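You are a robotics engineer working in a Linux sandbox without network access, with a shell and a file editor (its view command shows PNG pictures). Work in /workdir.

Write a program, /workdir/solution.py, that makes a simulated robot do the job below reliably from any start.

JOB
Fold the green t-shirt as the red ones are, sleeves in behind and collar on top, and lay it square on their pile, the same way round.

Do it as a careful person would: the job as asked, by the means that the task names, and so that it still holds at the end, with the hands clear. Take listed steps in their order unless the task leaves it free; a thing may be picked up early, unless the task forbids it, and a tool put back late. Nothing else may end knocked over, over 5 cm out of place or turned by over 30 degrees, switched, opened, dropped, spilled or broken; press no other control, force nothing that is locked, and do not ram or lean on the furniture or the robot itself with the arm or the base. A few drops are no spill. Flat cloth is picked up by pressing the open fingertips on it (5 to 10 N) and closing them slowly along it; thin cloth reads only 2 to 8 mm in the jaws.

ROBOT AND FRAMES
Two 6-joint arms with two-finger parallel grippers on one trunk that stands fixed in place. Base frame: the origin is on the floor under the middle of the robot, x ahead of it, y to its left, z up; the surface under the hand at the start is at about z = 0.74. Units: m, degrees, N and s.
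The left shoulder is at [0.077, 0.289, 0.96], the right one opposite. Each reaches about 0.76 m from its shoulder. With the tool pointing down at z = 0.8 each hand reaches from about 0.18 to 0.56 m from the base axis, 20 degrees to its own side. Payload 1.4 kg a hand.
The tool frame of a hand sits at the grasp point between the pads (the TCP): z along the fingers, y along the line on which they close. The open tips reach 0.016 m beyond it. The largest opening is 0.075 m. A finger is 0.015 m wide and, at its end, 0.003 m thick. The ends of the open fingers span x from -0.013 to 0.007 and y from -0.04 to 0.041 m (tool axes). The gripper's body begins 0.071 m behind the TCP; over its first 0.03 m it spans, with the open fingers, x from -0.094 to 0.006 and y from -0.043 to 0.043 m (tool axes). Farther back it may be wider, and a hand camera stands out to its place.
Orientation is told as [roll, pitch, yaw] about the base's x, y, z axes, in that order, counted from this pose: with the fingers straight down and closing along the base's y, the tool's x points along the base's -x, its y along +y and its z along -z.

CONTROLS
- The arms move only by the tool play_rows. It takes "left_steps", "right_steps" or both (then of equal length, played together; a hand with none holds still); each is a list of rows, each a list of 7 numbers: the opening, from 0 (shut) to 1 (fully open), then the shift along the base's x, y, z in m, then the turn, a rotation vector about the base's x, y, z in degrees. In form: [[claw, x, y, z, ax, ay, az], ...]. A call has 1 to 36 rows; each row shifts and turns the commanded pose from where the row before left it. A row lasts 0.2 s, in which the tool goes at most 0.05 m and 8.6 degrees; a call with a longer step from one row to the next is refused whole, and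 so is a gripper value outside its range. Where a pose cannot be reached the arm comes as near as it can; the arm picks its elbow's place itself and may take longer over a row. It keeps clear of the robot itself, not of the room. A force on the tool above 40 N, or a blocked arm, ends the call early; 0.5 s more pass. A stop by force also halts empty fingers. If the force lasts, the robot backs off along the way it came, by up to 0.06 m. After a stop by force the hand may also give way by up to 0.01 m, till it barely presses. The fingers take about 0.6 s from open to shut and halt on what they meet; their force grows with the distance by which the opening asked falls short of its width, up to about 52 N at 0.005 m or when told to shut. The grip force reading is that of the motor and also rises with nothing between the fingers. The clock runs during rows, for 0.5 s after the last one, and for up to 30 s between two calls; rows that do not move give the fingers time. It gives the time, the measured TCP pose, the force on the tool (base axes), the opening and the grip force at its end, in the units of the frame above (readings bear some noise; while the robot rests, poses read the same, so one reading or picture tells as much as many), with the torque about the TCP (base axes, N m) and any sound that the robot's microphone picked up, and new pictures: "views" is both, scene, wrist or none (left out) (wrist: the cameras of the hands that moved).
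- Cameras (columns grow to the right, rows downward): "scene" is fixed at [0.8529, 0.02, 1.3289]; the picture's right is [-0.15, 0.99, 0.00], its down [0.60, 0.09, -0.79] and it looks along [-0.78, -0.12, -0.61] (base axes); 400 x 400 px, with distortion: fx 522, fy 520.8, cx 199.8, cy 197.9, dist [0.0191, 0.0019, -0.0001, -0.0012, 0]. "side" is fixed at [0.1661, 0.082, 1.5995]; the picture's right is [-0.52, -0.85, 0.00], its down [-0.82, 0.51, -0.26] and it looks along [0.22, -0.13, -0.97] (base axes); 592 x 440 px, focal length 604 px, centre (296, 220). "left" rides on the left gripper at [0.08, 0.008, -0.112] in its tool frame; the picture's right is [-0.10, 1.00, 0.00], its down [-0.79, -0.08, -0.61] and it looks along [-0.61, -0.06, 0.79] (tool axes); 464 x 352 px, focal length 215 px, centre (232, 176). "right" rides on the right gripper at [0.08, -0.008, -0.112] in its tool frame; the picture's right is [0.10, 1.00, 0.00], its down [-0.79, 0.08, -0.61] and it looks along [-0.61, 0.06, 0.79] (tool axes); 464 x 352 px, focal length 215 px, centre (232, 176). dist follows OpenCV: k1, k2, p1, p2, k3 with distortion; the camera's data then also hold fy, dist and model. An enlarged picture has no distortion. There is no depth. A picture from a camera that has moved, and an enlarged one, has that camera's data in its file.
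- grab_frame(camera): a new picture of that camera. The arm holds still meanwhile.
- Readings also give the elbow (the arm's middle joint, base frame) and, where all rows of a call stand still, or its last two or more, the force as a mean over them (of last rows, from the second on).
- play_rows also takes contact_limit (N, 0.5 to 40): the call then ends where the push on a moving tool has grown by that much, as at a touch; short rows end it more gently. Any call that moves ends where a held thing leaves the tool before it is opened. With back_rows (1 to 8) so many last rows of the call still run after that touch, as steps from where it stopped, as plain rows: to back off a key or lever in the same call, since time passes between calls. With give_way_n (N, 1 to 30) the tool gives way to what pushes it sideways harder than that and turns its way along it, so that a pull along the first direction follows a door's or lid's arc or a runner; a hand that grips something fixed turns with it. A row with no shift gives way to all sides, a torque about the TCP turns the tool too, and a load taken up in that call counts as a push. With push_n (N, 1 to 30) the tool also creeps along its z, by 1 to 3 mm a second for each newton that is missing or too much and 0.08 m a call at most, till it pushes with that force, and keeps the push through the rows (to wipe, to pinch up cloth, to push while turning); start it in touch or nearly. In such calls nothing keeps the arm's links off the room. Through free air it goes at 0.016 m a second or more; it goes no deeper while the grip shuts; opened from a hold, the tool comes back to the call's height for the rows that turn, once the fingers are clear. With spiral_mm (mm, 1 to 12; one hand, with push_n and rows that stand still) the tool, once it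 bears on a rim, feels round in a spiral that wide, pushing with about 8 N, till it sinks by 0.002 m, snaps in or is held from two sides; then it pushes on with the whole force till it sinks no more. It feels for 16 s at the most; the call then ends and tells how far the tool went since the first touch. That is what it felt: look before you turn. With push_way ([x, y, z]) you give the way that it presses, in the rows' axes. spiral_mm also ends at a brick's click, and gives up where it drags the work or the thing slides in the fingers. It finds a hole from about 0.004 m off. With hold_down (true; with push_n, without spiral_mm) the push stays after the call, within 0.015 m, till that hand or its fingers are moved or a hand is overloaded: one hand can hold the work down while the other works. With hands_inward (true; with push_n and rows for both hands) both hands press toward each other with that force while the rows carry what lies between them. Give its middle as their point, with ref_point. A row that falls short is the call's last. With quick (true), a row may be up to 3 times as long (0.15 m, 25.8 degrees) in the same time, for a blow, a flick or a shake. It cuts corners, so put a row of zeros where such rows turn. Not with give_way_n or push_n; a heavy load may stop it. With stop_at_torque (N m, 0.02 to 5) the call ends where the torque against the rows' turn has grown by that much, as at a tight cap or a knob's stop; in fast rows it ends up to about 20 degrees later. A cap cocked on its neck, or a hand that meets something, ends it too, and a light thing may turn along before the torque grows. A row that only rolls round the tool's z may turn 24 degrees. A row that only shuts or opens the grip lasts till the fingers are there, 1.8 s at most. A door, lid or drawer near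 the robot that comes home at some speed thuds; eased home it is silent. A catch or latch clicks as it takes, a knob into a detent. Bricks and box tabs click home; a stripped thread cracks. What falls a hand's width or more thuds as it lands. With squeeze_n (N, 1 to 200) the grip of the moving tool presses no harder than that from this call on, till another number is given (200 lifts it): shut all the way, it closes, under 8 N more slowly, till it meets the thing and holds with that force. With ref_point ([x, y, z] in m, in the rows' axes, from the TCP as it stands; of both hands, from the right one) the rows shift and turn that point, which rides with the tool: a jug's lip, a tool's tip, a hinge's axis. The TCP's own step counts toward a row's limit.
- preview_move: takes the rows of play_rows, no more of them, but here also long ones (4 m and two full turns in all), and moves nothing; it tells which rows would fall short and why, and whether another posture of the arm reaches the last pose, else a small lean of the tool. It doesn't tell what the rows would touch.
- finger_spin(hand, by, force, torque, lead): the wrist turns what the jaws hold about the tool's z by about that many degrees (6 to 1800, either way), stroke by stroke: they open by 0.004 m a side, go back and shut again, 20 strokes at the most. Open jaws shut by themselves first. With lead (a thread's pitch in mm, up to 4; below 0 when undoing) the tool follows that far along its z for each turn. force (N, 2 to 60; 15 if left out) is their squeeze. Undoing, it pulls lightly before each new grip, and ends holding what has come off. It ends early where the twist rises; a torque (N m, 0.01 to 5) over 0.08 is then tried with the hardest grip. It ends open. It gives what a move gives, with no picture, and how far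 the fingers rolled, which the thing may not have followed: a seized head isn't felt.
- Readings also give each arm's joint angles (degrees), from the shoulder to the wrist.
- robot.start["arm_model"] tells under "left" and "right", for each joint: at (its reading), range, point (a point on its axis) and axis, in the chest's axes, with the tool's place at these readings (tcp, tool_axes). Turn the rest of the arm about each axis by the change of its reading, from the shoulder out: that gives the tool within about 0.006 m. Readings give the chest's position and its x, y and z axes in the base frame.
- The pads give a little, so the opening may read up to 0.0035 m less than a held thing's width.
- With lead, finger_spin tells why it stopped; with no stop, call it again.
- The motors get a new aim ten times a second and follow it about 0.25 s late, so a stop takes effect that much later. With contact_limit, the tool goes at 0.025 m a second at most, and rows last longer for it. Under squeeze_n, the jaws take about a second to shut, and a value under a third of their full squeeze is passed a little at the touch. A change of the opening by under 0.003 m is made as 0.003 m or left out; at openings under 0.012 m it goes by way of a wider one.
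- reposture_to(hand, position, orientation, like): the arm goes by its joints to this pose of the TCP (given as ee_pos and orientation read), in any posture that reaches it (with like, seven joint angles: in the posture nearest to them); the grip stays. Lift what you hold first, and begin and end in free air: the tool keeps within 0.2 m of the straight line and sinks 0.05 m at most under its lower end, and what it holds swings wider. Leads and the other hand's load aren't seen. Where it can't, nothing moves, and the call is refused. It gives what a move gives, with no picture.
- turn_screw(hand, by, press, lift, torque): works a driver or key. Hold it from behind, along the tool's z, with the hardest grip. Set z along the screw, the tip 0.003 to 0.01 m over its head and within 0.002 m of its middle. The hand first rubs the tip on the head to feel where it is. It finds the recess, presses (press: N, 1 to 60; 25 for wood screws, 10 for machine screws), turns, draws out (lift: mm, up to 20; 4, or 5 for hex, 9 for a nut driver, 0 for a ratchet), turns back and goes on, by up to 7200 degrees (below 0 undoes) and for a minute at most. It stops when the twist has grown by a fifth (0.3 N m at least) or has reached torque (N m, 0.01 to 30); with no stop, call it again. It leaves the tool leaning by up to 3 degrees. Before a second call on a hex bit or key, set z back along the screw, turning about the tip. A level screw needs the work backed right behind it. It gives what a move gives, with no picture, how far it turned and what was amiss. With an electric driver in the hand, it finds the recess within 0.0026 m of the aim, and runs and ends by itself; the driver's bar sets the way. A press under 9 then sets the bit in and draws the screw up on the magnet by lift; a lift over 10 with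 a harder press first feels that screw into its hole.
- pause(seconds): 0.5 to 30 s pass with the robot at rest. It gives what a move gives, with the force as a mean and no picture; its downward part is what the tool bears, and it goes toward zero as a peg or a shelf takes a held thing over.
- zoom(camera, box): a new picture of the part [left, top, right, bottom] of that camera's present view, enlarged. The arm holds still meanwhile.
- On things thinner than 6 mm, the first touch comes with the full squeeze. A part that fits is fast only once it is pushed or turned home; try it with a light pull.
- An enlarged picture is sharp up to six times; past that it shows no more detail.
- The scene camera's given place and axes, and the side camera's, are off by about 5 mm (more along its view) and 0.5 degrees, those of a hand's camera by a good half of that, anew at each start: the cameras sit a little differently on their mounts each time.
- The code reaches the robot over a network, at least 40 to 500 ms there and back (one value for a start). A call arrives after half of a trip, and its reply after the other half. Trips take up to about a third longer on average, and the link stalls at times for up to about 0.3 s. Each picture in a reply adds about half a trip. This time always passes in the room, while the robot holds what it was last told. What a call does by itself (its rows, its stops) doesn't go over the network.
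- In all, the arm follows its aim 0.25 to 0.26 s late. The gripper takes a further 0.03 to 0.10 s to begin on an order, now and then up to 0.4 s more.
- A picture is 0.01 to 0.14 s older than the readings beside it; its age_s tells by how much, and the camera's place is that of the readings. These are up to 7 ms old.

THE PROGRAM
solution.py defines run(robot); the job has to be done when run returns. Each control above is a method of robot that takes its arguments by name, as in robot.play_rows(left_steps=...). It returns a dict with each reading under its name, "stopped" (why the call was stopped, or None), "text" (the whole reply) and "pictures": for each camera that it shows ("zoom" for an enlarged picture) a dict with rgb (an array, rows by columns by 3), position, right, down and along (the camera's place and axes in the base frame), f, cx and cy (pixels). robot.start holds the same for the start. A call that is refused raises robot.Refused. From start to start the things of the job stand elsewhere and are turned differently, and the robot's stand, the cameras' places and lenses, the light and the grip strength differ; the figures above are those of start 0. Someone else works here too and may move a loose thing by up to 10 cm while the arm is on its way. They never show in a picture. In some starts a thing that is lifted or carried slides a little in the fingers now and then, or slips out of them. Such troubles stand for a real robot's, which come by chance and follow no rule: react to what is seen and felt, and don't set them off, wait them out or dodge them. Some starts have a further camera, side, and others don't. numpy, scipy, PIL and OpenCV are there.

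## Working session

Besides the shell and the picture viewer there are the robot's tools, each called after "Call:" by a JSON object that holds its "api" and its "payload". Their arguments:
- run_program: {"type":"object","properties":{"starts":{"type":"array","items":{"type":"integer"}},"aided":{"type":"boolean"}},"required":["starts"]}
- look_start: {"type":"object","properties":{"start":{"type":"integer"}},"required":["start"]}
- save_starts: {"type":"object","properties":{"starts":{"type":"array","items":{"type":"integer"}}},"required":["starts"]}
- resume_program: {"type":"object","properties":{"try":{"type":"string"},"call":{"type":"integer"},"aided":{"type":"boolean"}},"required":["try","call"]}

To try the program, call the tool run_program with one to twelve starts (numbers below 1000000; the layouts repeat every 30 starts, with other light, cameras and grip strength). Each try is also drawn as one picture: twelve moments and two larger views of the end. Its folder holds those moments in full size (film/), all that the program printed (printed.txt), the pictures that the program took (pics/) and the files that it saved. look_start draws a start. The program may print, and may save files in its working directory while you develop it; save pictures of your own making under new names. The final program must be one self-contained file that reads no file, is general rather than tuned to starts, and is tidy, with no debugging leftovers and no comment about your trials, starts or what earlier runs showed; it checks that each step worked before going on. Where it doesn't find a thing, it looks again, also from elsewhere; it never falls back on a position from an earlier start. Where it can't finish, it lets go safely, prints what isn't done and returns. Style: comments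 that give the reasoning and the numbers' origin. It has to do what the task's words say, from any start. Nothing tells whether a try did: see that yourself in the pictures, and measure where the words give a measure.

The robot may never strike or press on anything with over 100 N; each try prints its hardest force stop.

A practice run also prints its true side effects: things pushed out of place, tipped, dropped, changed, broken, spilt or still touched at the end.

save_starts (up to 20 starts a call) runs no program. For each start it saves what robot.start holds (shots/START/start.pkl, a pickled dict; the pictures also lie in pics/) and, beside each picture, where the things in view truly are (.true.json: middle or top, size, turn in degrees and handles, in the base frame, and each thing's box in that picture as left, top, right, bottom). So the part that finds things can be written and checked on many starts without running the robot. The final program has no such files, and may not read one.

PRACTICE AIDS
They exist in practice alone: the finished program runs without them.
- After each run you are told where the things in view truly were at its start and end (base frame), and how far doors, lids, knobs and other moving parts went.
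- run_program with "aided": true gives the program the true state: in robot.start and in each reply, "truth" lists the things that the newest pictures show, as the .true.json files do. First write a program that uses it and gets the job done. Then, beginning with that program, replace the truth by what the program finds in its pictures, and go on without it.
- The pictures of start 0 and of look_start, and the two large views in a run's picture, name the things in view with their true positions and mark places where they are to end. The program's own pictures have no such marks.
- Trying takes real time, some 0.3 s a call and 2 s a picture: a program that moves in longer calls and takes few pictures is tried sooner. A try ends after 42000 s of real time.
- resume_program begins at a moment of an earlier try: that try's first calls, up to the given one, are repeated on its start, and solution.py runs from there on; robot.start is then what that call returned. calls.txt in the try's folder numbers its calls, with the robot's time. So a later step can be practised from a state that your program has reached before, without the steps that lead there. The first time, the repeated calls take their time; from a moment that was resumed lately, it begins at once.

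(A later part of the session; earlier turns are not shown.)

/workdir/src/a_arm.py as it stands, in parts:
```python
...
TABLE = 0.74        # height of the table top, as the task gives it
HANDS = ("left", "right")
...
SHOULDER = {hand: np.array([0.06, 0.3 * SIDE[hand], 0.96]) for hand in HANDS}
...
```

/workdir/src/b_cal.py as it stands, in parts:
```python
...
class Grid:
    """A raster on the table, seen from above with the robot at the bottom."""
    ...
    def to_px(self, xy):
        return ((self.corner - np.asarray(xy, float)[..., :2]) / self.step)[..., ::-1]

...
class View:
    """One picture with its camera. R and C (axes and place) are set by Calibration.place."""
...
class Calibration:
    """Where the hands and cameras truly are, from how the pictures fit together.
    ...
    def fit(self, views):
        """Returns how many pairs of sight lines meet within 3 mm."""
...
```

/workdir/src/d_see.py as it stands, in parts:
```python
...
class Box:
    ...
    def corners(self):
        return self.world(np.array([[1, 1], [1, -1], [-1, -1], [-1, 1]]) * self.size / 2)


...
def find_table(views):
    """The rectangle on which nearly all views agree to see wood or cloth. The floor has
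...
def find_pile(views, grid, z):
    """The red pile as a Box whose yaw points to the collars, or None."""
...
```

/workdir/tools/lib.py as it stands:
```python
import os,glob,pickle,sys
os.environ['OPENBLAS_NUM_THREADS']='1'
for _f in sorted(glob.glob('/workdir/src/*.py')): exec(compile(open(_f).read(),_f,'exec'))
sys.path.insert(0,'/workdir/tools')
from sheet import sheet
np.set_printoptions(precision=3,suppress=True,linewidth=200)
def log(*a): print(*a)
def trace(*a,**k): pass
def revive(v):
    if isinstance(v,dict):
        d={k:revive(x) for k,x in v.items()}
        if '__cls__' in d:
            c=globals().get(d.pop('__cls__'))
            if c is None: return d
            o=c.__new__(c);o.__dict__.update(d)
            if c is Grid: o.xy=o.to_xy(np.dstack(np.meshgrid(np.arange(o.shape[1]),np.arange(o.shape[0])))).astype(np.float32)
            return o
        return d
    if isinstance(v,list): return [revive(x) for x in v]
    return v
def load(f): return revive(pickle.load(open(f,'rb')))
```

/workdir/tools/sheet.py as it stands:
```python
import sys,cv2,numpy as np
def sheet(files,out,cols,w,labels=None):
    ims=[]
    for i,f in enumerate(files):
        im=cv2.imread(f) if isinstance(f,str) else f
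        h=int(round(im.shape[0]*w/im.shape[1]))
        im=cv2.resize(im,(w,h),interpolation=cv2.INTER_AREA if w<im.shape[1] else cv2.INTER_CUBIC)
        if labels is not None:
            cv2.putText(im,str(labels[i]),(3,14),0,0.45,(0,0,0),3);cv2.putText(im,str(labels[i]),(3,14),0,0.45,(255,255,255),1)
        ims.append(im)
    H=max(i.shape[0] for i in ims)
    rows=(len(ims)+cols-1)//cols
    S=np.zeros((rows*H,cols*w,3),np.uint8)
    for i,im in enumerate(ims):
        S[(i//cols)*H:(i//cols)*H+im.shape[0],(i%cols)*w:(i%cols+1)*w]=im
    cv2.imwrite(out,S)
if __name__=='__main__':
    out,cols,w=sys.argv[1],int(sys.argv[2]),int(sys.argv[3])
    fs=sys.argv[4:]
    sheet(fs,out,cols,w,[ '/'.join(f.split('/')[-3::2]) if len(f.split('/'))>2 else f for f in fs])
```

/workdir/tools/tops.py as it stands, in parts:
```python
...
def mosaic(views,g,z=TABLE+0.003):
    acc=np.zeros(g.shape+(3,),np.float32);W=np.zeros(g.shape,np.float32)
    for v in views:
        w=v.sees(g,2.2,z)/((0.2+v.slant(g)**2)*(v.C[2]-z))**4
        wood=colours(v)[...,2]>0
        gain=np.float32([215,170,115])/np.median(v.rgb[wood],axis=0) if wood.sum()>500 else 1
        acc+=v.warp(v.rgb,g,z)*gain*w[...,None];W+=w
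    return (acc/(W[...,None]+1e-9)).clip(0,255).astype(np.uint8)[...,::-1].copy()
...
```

View /workdir/v/a.png

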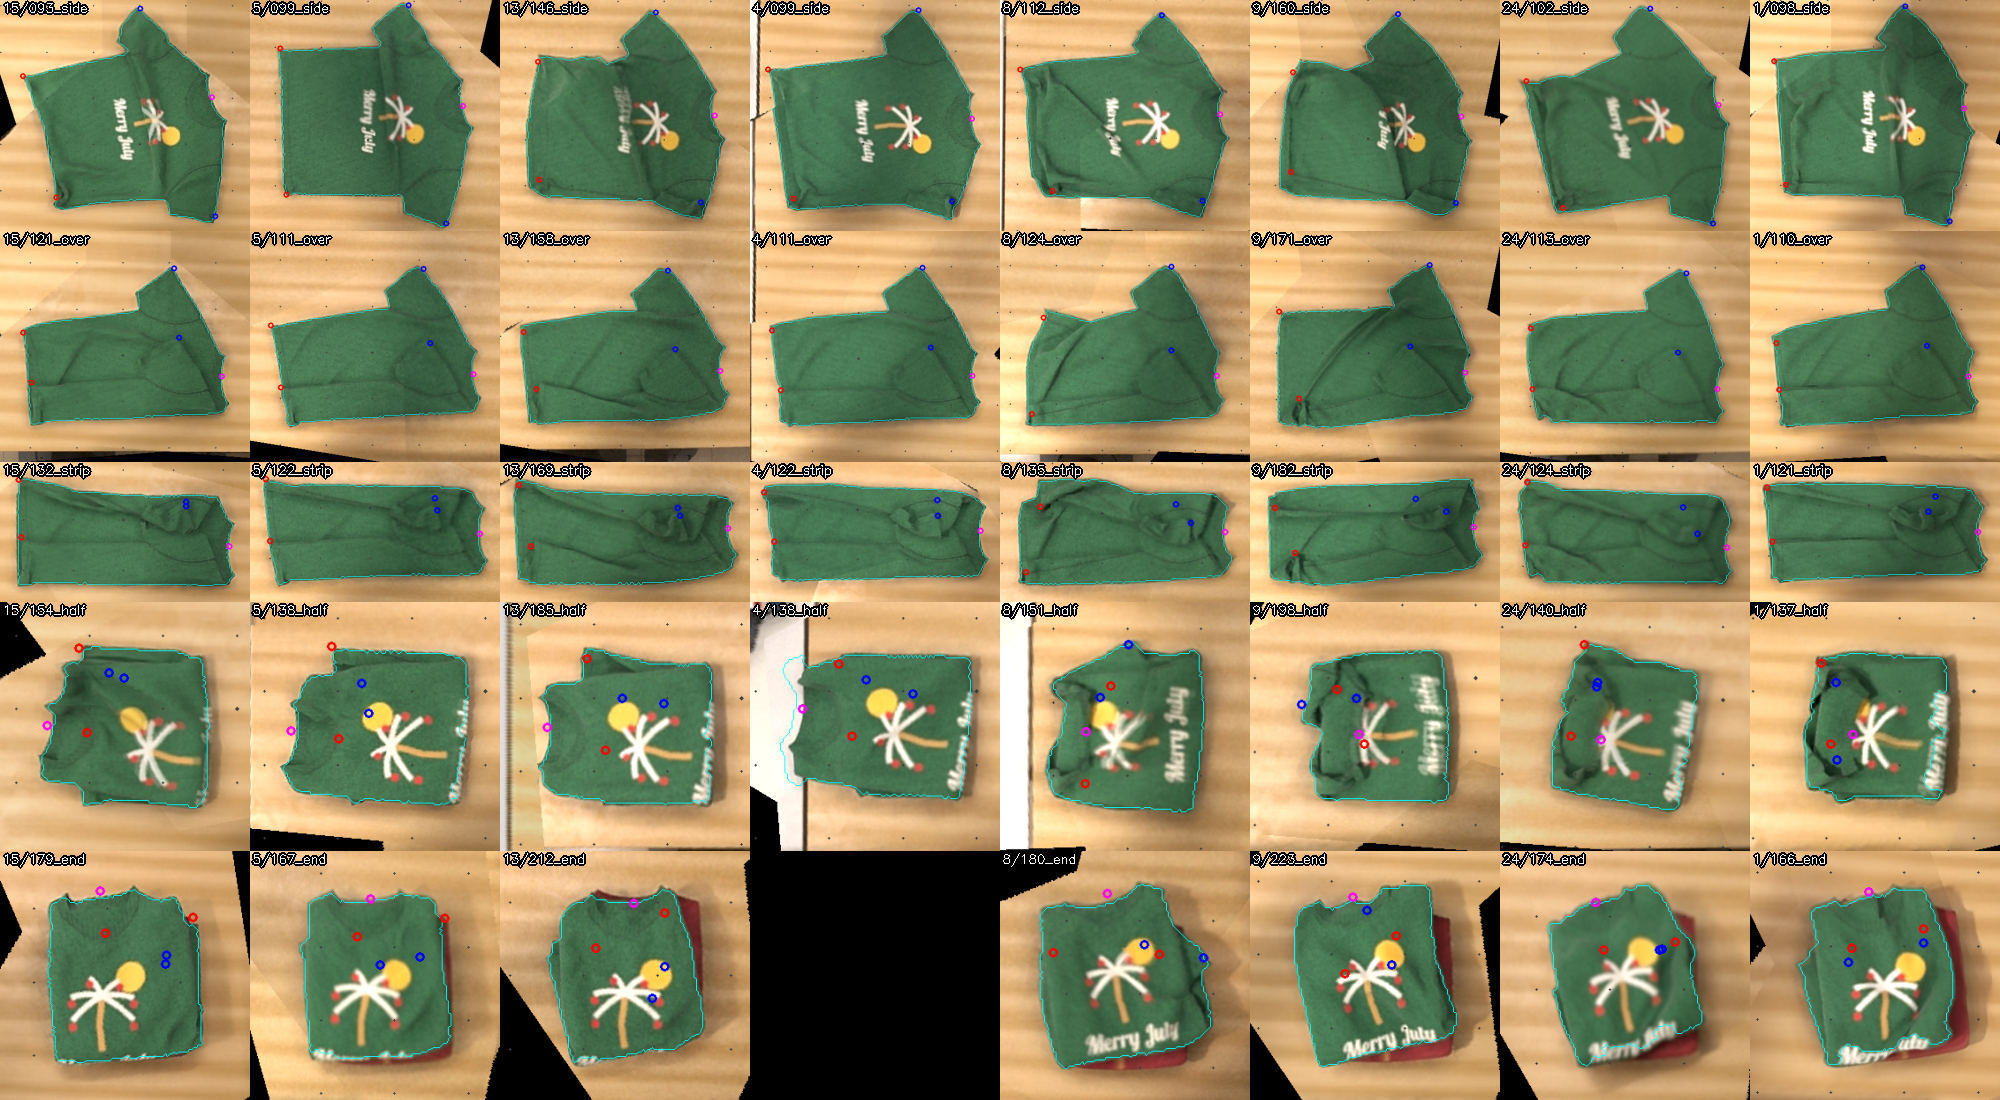

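```bash
cd /workdir; fs=""; for s in 5 13 4 24 1 9; do d=runs/018_start$s; fs="$fs $(ls $d/s_*_foldmid_scene.jpg | tail -1) $(ls $d/s_*_fold_scene.jpg | tail -1) $(ls $d/s_*_fold_left.jpg | tail -1) $(ls $d/s_*_fold_right.jpg | tail -1)"; done; python3 tools/sheet.py v/a.png 4 420 $fs; for s in 15 5 13 4 8 9 24 1; do echo $s $(grep variant runs/018_start$s/log.txt | grep -o "'neck.*'over'") $(grep "# pinched" runs/018_start$s/log.txt | grep "30.0\|36.0" | tail -1 | sed 's/array//g' | cut -c1-200); done
```

```text
15 'neck': 0.015, 'rise': 0.6, 'over' # pinched {'left': (([ 0.433, -0.188, 0.748]), ([ 0.439, -0.187]), -77, 35.0, 0.0028), 'right': (([ 0.279, -0.209, 0.745]), ([ 0.283, -0.207]), 73, 30.0, 0.0018)}
5 'neck': 0.015, 'rise': 0.7, 'over' # pinched {'left': (([ 0.282, -0.223, 0.749]), ([ 0.276, -0.222]), -88, 30.0, 0.0029), 'right': (([ 0.419, -0.197, 0.747]), ([ 0.426, -0.197]), 92, 30.0, 0.0023)}
13 'neck': 0.015, 'rise': 0.7, 'over' # pinched {'left': (([ 0.283, -0.205, 0.749]), ([ 0.28 , -0.203]), -89, 30.0, 0.0029), 'right': (([ 0.415, -0.203, 0.745]), ([ 0.42 , -0.202]), 91, 30.0, 0.0025)}
4 'neck': 0.015, 'rise': 0.6, 'over' # pinched {'left': (([ 0.283, -0.235, 0.748]), ([ 0.279, -0.235]), -90, 30.0, 0.0032), 'right': (([ 0.413, -0.229, 0.747]), ([ 0.422, -0.23 ]), 90, 30.0, 0.0022)}
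8 'neck': 0.015, 'rise': 0.8, 'over' # pinched {'left': (([ 0.29 , -0.245, 0.75 ]), ([ 0.285, -0.244]), -89, 30.0, 0.0034), 'right': (([ 0.422, -0.229, 0.747]), ([ 0.428, -0.227]), 91, 30.0, 0.0025)}
9 'neck': 0.026, 'rise': 0.8, 'over' # pinched {'left': (([ 0.286, -0.202, 0.749]), ([ 0.282, -0.2 ]), -86, 30.0, 0.0038), 'right': (([ 0.435, -0.182, 0.747]), ([ 0.442, -0.183]), 94, 30.0, 0.0035)}
24 'neck': 0.026, 'rise': 0.7, 'over' # pinched {'left': (([ 0.427, -0.188, 0.748]), ([ 0.432, -0.188]), -91, 35.0, 0.0041), 'right': (([ 0.293, -0.188, 0.746]), ([ 0.282, -0.187]), 89, 30.0, 0.0039)}
1 'neck': 0.026, 'rise': 0.6, 'over' # pinched {'left': (([ 0.285, -0.206, 0.748]), ([ 0.279, -0.205]), -89, 30.0, 0.0037), 'right': (([ 0.421, -0.187, 0.747]), ([ 0.427, -0.185]), 91, 30.0, 0.004)}
```

View /workdir/v/a.png

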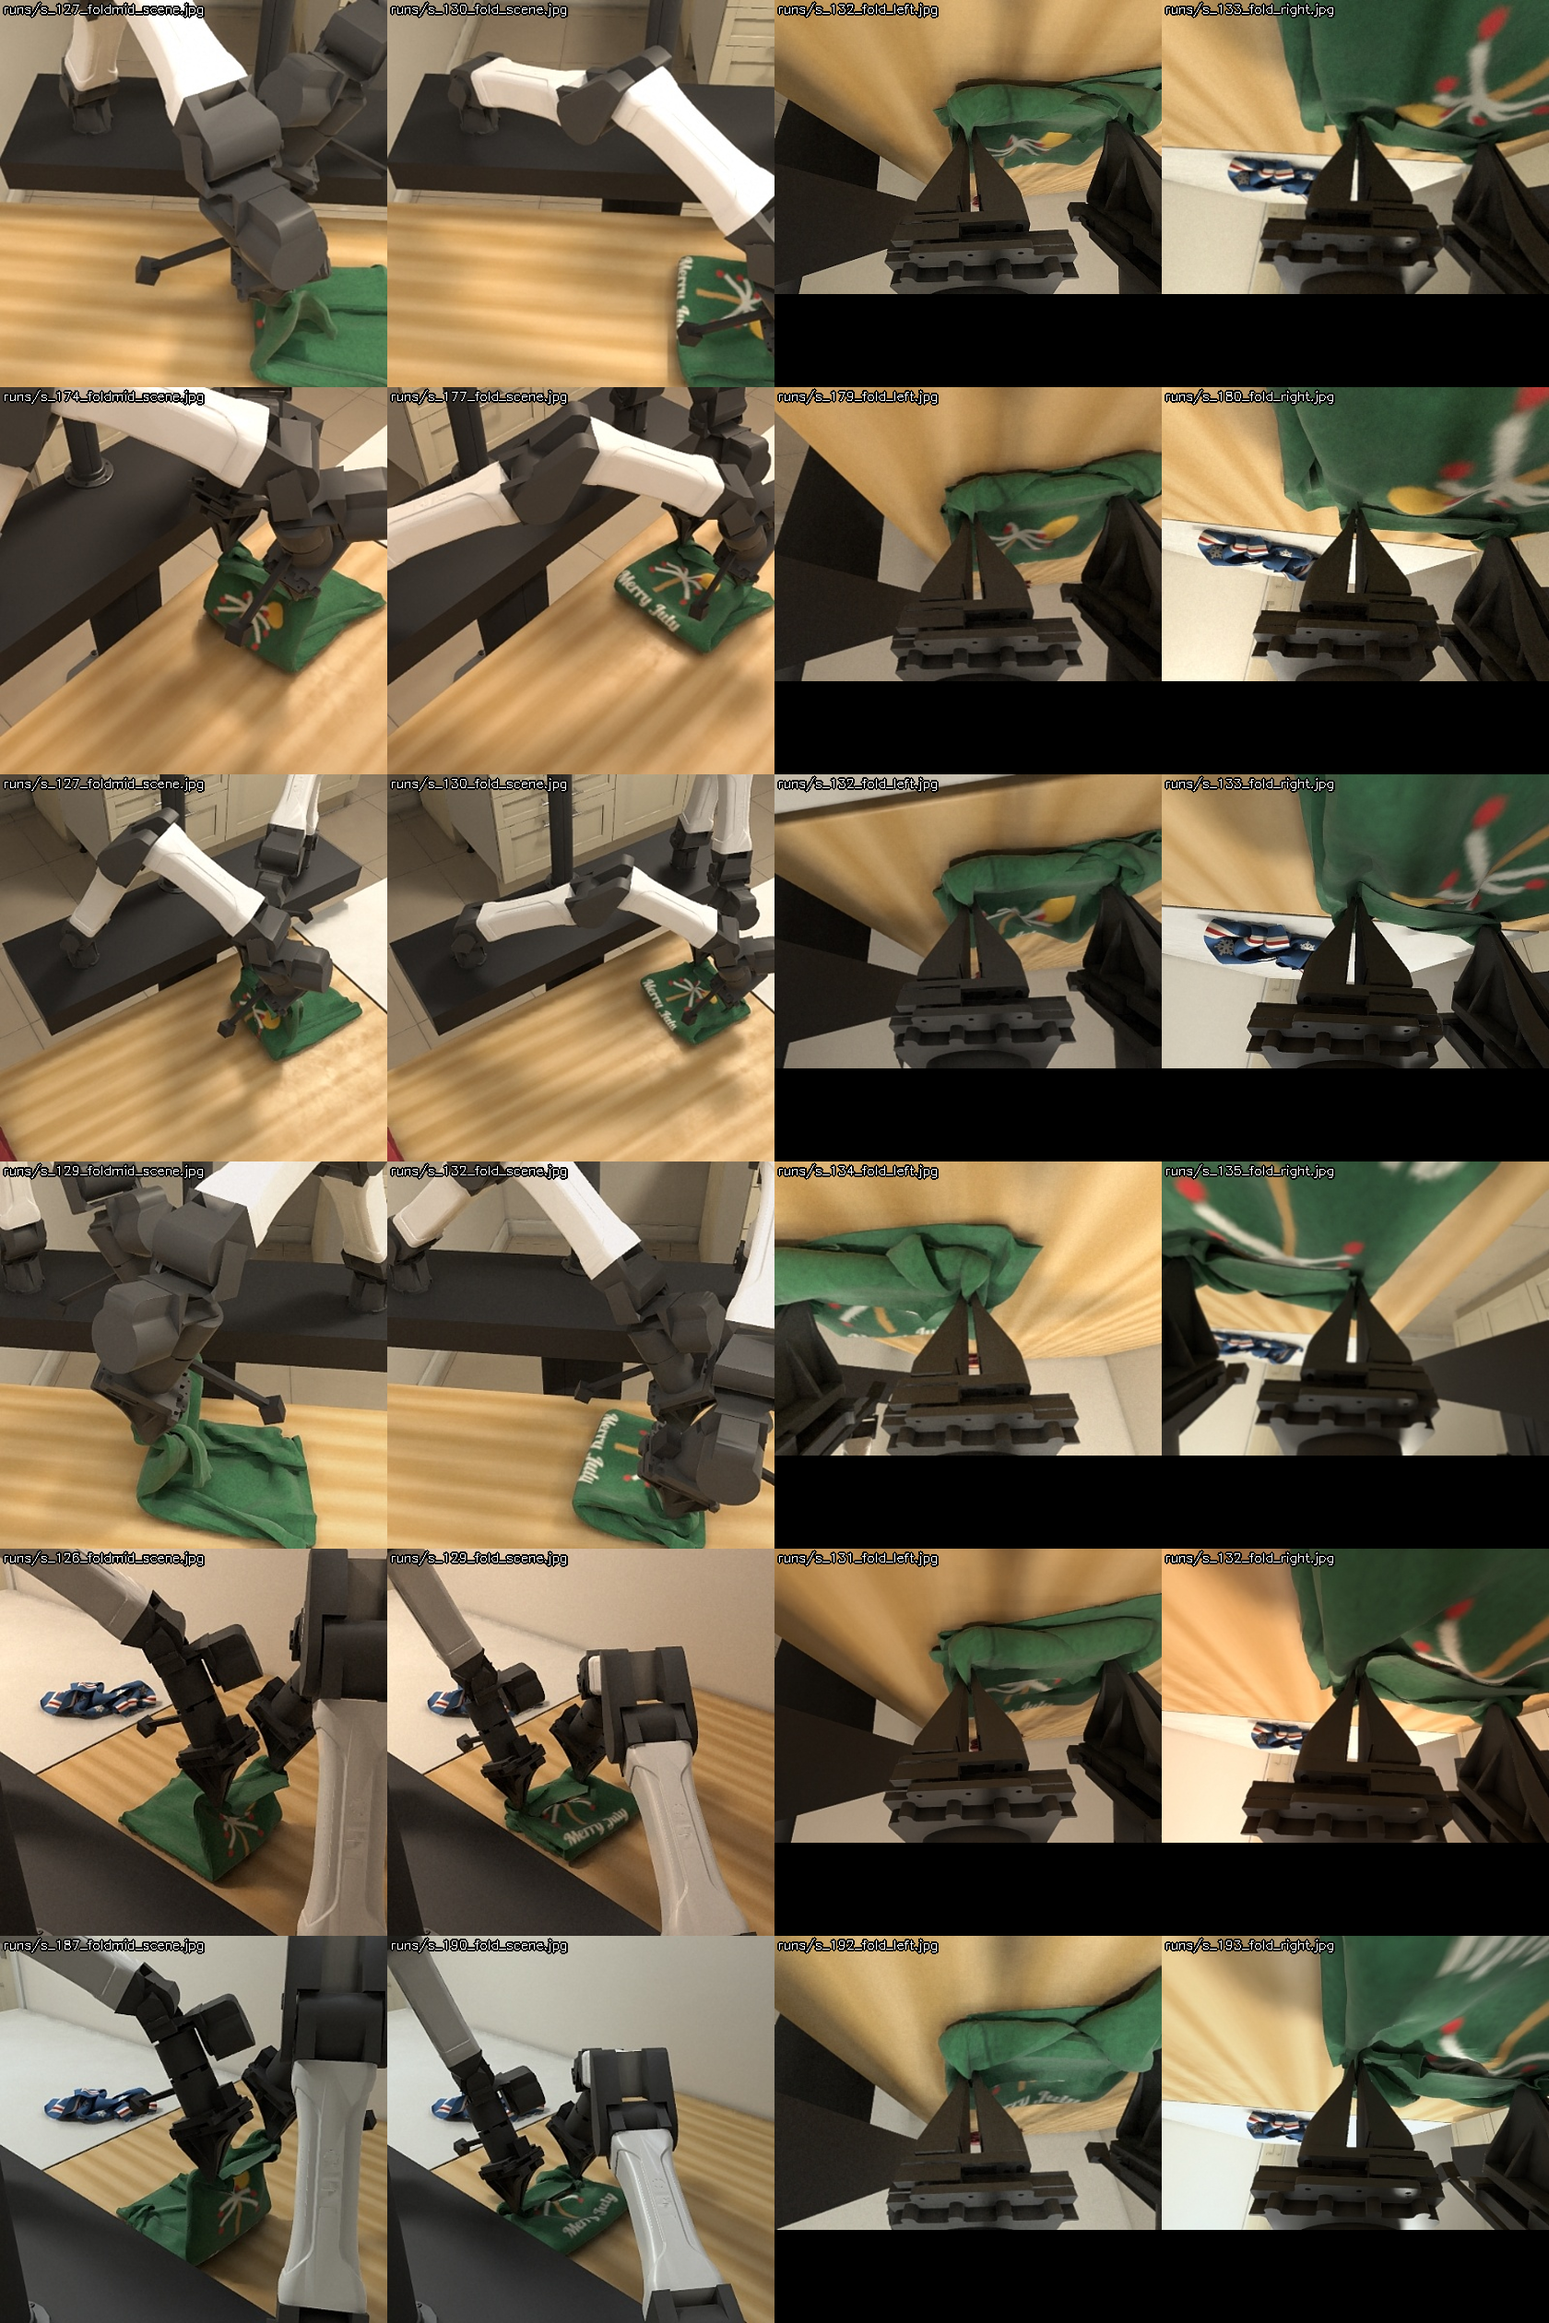

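```bash
cd /workdir; fs=""; for s in 5 15 9; do d=runs/018_start$s; fs="$fs $(ls $d/s_*_tow_right.jpg) $(ls $d/s_*_end_right.jpg)"; done; python3 tools/sheet.py v/a.png 5 390 $fs
```

```text
(no output)
```

View /workdir/v/a.png

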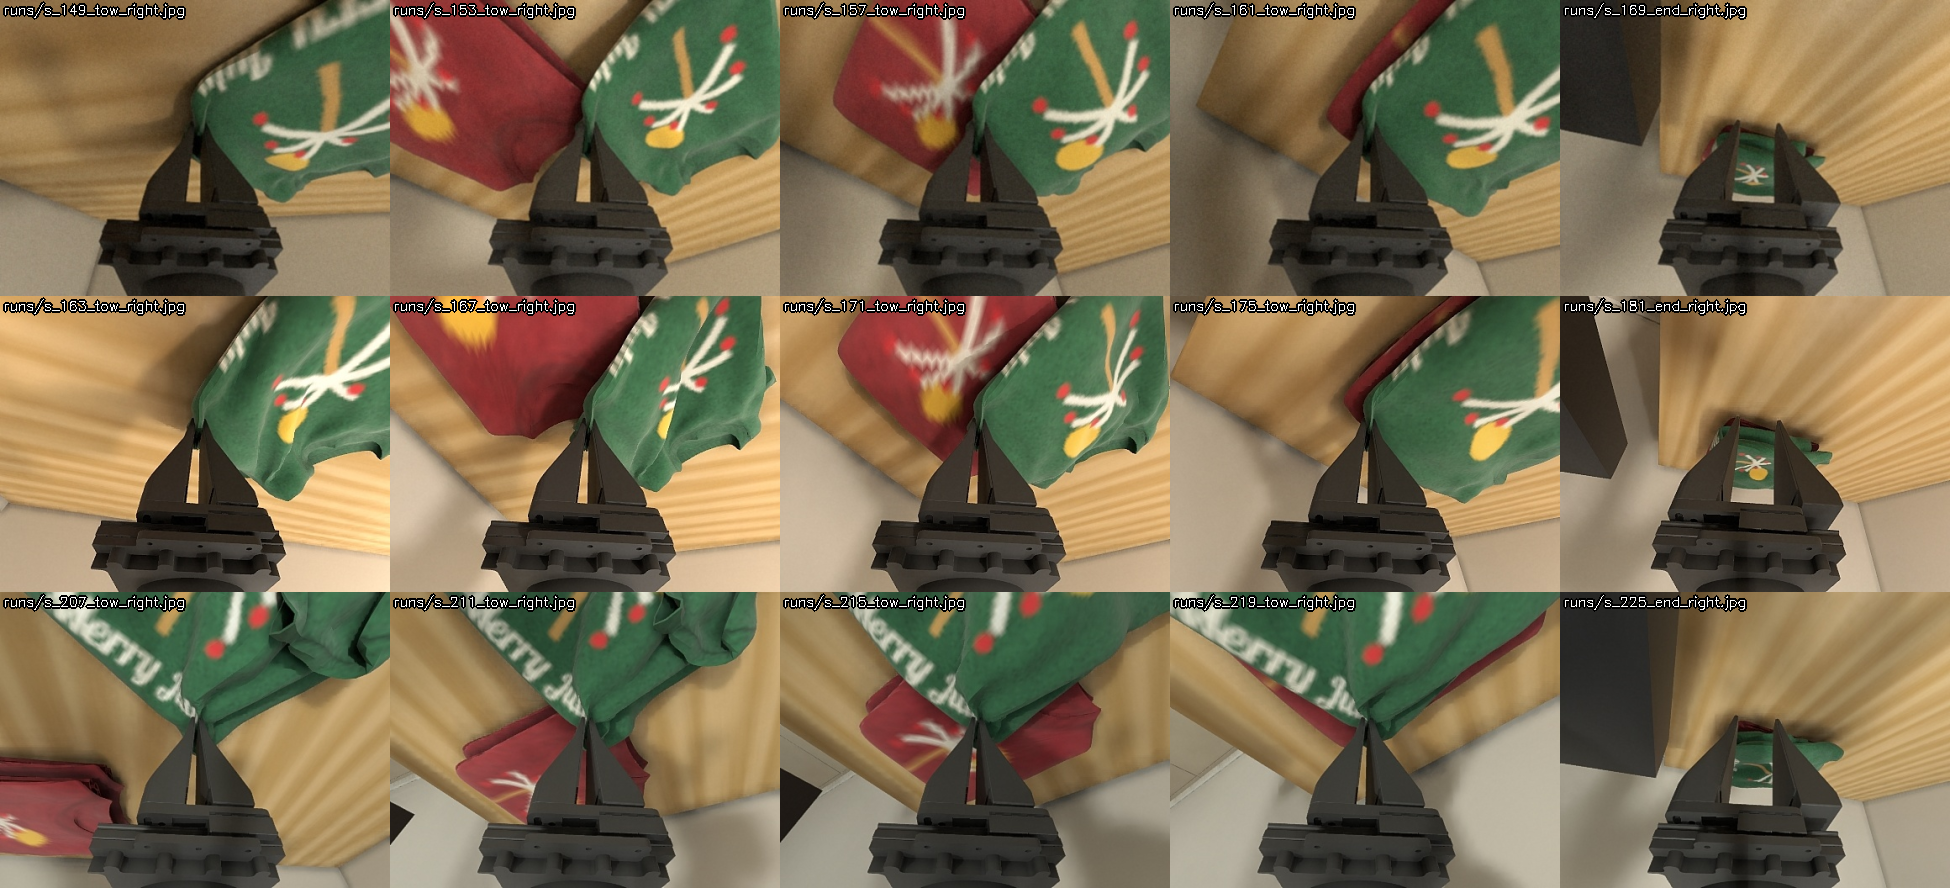

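```bash
cd /workdir; cat > /tmp/lay.py <<'EOF'
exec(open('/workdir/tools/lib.py').read())
import json
ims=[]
for s in (10,16,25,20):
    fs=sorted(glob.glob(f'/workdir/shots/{s}/**/*.true.json',recursive=True))
    seen={}
    for f in fs:
        for t in json.load(open(f)): seen[t['name']]=t
    for n,t in seen.items(): print(s,n,{k:v for k,v in t.items() if k not in('name','box')})
EOF
python3 /tmp/lay.py | cut -c1-330; ls shots/10 shots/10/pics; sed -n 1,200p tools/mock.py
```

```text
shots/10:
pics
start.pkl

shots/10/pics:
000_left.json
000_left.png
000_left.true.json
000_right.json
000_right.png
000_right.true.json
000_scene.json
000_scene.png
000_scene.true.json
000_side.json
000_side.png
000_side.true.json
# kinematic stand-in for the robot: catches crashes, refused rows and unreachable poses. usage: mock.py room_id
import sys,os,shutil
src=open('/workdir/solution.py').read()
os.makedirs('/tmp/mock',exist_ok=True);shutil.rmtree('/tmp/mock');os.makedirs('/tmp/mock');os.chdir('/tmp/mock')
exec(compile(src,'/workdir/solution.py','exec'))
Calibration.SAG=0;Calibration.fit=lambda s,v:([s.place(x) for x in v],1000)[1]
LAY={'0':((0.41,-0.431),0,(0.44,0.03)),'2':((0.51,-0.73),0,(0.47,-0.3)),'9':((0.36,-0.48),0,(0.33,-0.03)),'27':((0.46,-0.73),0,(0.48,-0.35)),
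 '10':((0.126,-0.595),-45,(0.39,-0.32)),'16':((0.725,-0.08),45,(0.45,0.225)),'25':((0.80,-0.15),45,(0.54,0.12)),'20':((0.731,0.41),90,(0.32,0.36))}
class Mock:
    class Refused(Exception): pass
    def __init__(s,lay):
        c,yaw,heap=LAY[lay];s.pile=Box(c,yaw,(0.229,0.189));s.table=Box(s.pile.world([0.185,0.35]),yaw,(0.8,1.12))
        s.g=Grid((0.5,0),1.2,0.003);s.shape=np.array([[.1,0],[.05,.09],[-.04,.11],[-.12,.02],[-.08,-.07],[.04,-.12]])+heap
        s.cmd={h:forward(h,np.array([30,15,85,78,90,30.])) for h in HANDS};s.w={h:0.075 for h in HANDS};s.t=0;s.span=0.5;s.hold={h:0 for h in HANDS};s.paint();s.start=s.reply(HANDS)
    def paint(s):
        im=np.zeros(s.g.shape+(3,),np.uint8)+np.uint8([120,118,115]);im[s.g.fill(s.table.corners())>0]=(200,160,105)
        im[s.g.fill(s.pile.corners())>0]=(150,55,55);im[s.g.fill(Box(s.pile.world([-.04,0]),s.pile.yaw,(.09,.03)).corners())>0]=(220,220,215)
        im[s.g.fill(s.shape)>0]=(60,92,60)
        if getattr(s,'print_',None) is not None: im[s.g.fill(s.print_)>0]=(220,220,215)
        s.im=im
    def actual(s,h):
        p,R=s.cmd[h];low=(p+R@TIP)[2]-0.01*math.hypot(R[0,2],R[1,2])
        if all(s.hold.values()):
            d=s.cmd[OTHER[h]][0]-p;over=norm(d)-s.span
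            if over>0 and inverse(h,p+unit(d)*over/2,R) is not None: p=p+unit(d)*over/2
        return p+[0,0,max(0,TABLE-low)],R
    def pic(s,h):
        p,R=s.actual(h);k=SIDE[h]
        along=unit(R@[-0.61,-0.06*k,0.79]);right=unit(R@[-0.1*k,1,0]);right=unit(right-along*(right@along));down=np.cross(along,right)
        C=p+R@[0.08,0.008*k,-0.112];K=np.array([[215,0,231.5],[0,215,175.5],[0,0,1]]);x,y=s.g.corner-C[:2]
        A=np.array([[0,-s.g.step,x],[-s.g.step,0,y],[0,0,TABLE-C[2]]])
        rgb=cv2.warpPerspective(s.im,K@np.array([right,down,along])@A,(464,352))
        return dict(rgb=rgb,position=C,right=right,down=down,along=along,f=215,cx=232,cy=176)
    def reply(s,cams=()):
        r=dict(time=s.t,stopped=None,text='',pictures={h:s.pic(h) for h in cams})
        for h in HANDS:
            p,R=s.actual(h);q=inverse(h,p,R)
            r[h+'_ee_pos']=p;r[h+'_joint angles']=np.insert(q,2,0);r[h+'_gripper_width']=s.w[h];r[h+'_ft_force']=[0,0,0]
        return r
    def grab_frame(s,camera): return dict(pictures=s.reply([camera])['pictures'])
    def reposture_to(s,hand,position,orientation,like):
        s.cmd[hand]=(np.array(position),Rotation.from_euler('xyz',orientation,degrees=True).as_matrix()@DOWN);s.t+=2;return s.reply()
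    def preview_move(s,**kw): return dict(text='fine')
    def pause(s,seconds): s.t+=seconds;return s.reply()
    def play_rows(s,views='none',quick=False,**kw):
        st={h:np.array(kw[h+'_steps']) for h in HANDS if h+'_steps' in kw};n={len(v) for v in st.values()};assert len(n)==1;n=n.pop();assert 1<=n<=36
        for i in range(n):
            for h,v in st.items():
                r=v[i];m=3 if quick else 1;assert 0<=r[0]<=1 and norm(r[1:4])<=0.05*m and norm(r[4:])<=8.6*m,r
                p,R=s.cmd[h];s.cmd[h]=(p+r[1:4],Rotation.from_rotvec(r[4:],degrees=True).as_matrix()@R)
                q=inverse(h,*s.cmd[h])
                if q is None or (q<LOW-.01).any() or (q>HIGH+.01).any(): print('!! out of range',h,i,q,s.cmd[h][0])
                if r[0]>0.05: s.w[h]=r[0]*0.075;s.hold[h]=0
                elif s.w[h]>0.004: s.hold[h]=s.cmd[h][0][2]<0.84;s.w[h]=0.003*s.hold[h];s.span=max(0.3,norm(s.cmd['left'][0]-s.cmd['right'][0])+0.05)
                c,rad=body(h,inverse(h,*s.actual(h)))
                if (c[3:,2]-rad[3:]).min()<TABLE-0.005: print('!! low',h,(c[:,2]-rad).round(3))
            g=gap({h:inverse(h,*s.actual(h)) for h in HANDS})
            if g<0.01: print('!! arms near',round(g,3),_N[0],i)
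        s.t+=n*0.2+0.6
        return s.reply(list(st) if views!='none' else ())
M=Mock(sys.argv[1])
variant=lambda r:int(os.environ.get('V',0))
_tr=trace
def trace(tag,*a,**d):
    _tr(tag,*a)
    if tag=='pinched': mock_hook(M,a,d);M.paint()
def mock_hook(M,a,d):
    import inspect
    fr={f.function:f.frame for f in inspect.stack()};J=fr['pinch'].f_locals['self'];y=J.middle;M.print_=None
    def up(b): M.shape=b.world(FLAT);M.print_=Box(b.world(PRINT),0,(.05,.05)).corners()
    if 'spread' in fr:
        M.n=getattr(M,'n',0)+1
        if M.n%2: M.shape=np.array([[.5,0.08],[.46,.12],[.3,-.2],[.44,-.05]])+[0,y]
        else: b=Box((max(.27,J.front)+.28,y),176,(0,0));M.shape=b.world(np.c_[FLAT[:,0].clip(None,.3),FLAT[:,1]])
    elif 'lay_by_side' in fr: up(Box((J.side_lanes()[0].centre[0]+.175,y+0.18),-87,(0,0)))
    elif 'lay_by_hem' in fr: lane=J.hem_lanes()[0];up(Box(lane.world([-.012,0]),lane.yaw+float(os.environ.get('T',5)),(0,0)))
    elif 'turn_over' in fr: M.b=b=Box((max(0.362,M.table.corners()[:,0].min()+.11),y+0.2),-90,(0,0));M.shape=b.world(np.c_[FLAT[:,0],FLAT[:,1].clip(-0.088)])
    elif 'fold_far_side' in fr: M.shape=M.b.world(np.c_[FLAT[:,0],FLAT[:,1].clip(-0.088,0.09)])
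    elif 'fold_in_half' in fr: M.shape=Box(M.b.world([0.11,0]),0,(0.18,0.22)).corners()
    elif 'onto_pile' in fr: M.shape=M.pile.corners()
try: run(M)
finally:
    if len(sys.argv)>2: print(open('log.txt').read())
    print('time',M.t,'calls',_N[0],'cpu',time.process_time())Traceback (most recent call last):
  File "/tmp/lay.py", line 8, in <module>
    for t in json.load(open(f)): seen[t['name']]=t
                                      ~^^^^^^^^
TypeError: string indices must be integers, not 'str'
```

```bash
cd /workdir; cat shots/20/pics/000_scene.true.json | cut -c1-1500; echo; cat > /tmp/lay.py <<'EOF'
exec(open('/workdir/tools/lib.py').read())
exec(open('/workdir/tools/tops.py').read().split("if __name__")[0])
ims=[]
for s in (10,16,25,20):
    d=pickle.load(open(glob.glob(f'/workdir/runs/007_start{s}/pics.pkl')[0],'rb'))
    print(type(d),len(d), type(d[0]) if isinstance(d,list) else list(d)[:5])
    print(d[0].keys() if isinstance(d[0],dict) else [type(x) for x in d[0]])
    break
EOF
python3 /tmp/lay.py; cat tools/tcal2.py | head -30
```

```text
{"time_s": 0.0, "things": [{"name": "green t-shirt", "centre": [0.328, 0.356, 0.767], "corners": [[0.311, 0.238, 0.742], [0.461, 0.379, 0.758], [0.361, 0.452, 0.746], [0.188, 0.362, 0.742]], "top_z": 0.816, "own_corners": [[0.241, 0.367, 0.742], [0.282, 0.357, 0.742], [0.388, 0.393, 0.741], [0.255, 0.321, 0.751]], "lies_open": 0.24, "neck": [0.235, 0.372, 0.743], "box": [57, 232, 158, 339]}]}

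<class 'list'> 34 <class 'dict'>
dict_keys(['position', 'right', 'down', 'along', 'f', 'cx', 'cy', 'fy', 'dist', 'model', 'age_s', 'rgb', 'cam', 'tag', 'q', 'truth'])
import sys,pickle,time,os,warnings
warnings.simplefilter('ignore')
os.environ['OPENBLAS_NUM_THREADS']='1'
src=open('tools/tcal.py').read().split('for s in map')[0];exec(src)
class C2(Calibration):
    def __init__(s,mode):
        s.mode=mode;b=Calibration.SIGMA.copy()
        ex=np.zeros(6)
        if mode=='base': ex[:]=0.015
        if mode=='tool': b[9:12]=b[21:24]=0.012
        if mode=='wide': b[[1,2,13,14]]=3
        s.SIGMA=np.r_[b,ex];s.x=np.zeros(48)
    def offset(s,hand,q):
        a=12*(hand=='right');return s.x[a:a+6]+(s.SAG+s.x[36:42])*lever(hand,q)
    def place(s,v):
        Calibration.place(s,v)
        if v.q is not None:
            v.C=v.C+s.x[42+3*(v.name=='right'):45+3*(v.name=='right')]
            if s.mode=='tcp':
                o=s.offset(v.name,v.q);o2=o.copy();a=12*(v.name=='right');o2[3:]-=s.x[a+3:a+6]
                v.C=v.C+fk(v.name,v.q+o2)[0]-fk(v.name,v.q+o)[0]
        return v
    def pose_jacobian(s,v):
        x0=s.x.copy();s.place(v);R,C=v.R,v.C;J=np.zeros((6,len(x0)))
        own=range(24+6*(v.name=='side'),30+6*(v.name=='side')) if v.q is None else [*range(12*(v.name=='right'),12+12*(v.name=='right')),37,38,39,40,*range(42+3*(v.name=='right'),45+3*(v.name=='right'))]
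        for k in own:
            s.x=x0.copy();s.x[k]+=s.SIGMA[k]*0.01;s.place(v);D=v.R@R.T
            J[:,k]=np.r_[D[2,1]-D[1,2],D[0,2]-D[2,0],D[1,0]-D[0,1],2*(v.C-C)]*50
        s.x=x0;s.place(v);return J
for s in map(int,sys.argv[1:]):
```

```bash
cd /workdir; cat > /tmp/lay.py <<'EOF'
exec(open('/workdir/tools/tops.py').read().split("if __name__")[0])
ims=[]
for s in (10,16,25,20):
    d=pickle.load(open(f'/workdir/runs/007_start{s}/pics.pkl','rb'))
    views=[]
    for p in d:
        q=p['q']
        if p['cam'] in HANDS:
            q=np.array(q[p['cam']] if isinstance(q,dict) else q,float)
            if len(q)==7: q=np.delete(q,2)
            views.append(View(p['cam'],p,q))
        else: views.append(View(p['cam'],p))
    cal=Calibration();n=cal.fit(views);hv=[v for v in views if v.q is not None]
    table=find_table(hv);pile=find_pile(hv,Grid((0.5,0),(0.6,1),0.004),TABLE+0.03)
    print(s,n,vars(table),vars(pile),'corners',table.corners().round(2).tolist())
    g=Grid((0.45,0),(0.75,1.0),0.002);im=mosaic(views,g);P=lambda p:tuple(np.round(g.to_px(p)).astype(int).tolist())
    for b in (table,pile): cv2.polylines(im,[np.round(g.to_px(b.corners())).astype(np.int32)],True,(255,255,0),1)
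    for h in HANDS:
        cv2.circle(im,P(SHOULDER[h]),6,(0,0,255),-1)
        for r in (0.5,0.7): cv2.circle(im,P(SHOULDER[h]),int(r/0.002),(255,0,0) if h=='left' else (0,0,255),1)
    cv2.rectangle(im,P([0.175,0.45]),P([-0.1,-0.45]),(255,255,255),1)
    ims.append(im)
    pickle.dump(dict(table=vars(table),pile=vars(pile)),open(f'/workdir/data/lay{s}.pkl','wb'))
sheet(ims,'/workdir/v/a.png',2,950,['10','16','25','20'])
EOF
python3 /tmp/lay.py
```

```text
10 1309 {'centre': array([ 0.507, -0.494]), 'yaw': -42, 'size': array([0.744, 1.096])} {'centre': array([ 0.119, -0.583]), 'yaw': -43.45185089111328, 'size': array([0.208, 0.194])} corners [[1.15, -0.34], [0.42, -1.15], [-0.14, -0.65], [0.6, 0.16]]
16 1431 {'centre': array([0.628, 0.29 ]), 'yaw': 44, 'size': array([0.792, 1.08 ])} {'centre': array([ 0.722, -0.086]), 'yaw': 46.7357177734375, 'size': array([0.21 , 0.187])} corners [[0.54, 0.95], [1.29, 0.18], [0.72, -0.37], [-0.03, 0.4]]
25 1555 {'centre': array([0.677, 0.222]), 'yaw': -45, 'size': array([1.112, 0.8  ])} {'centre': array([ 0.788, -0.159]), 'yaw': 46.7357063293457, 'size': array([0.209, 0.188])} corners [[1.35, 0.11], [0.79, -0.45], [0.0, 0.33], [0.57, 0.9]]
20 1350 {'centre': array([0.182, 0.573]), 'yaw': 33, 'size': array([0.328, 0.864])} {'centre': array([0.722, 0.402]), 'yaw': 90.0, 'size': array([0.208, 0.192])} corners [[0.08, 1.02], [0.56, 0.3], [0.28, 0.12], [-0.19, 0.85]]
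```

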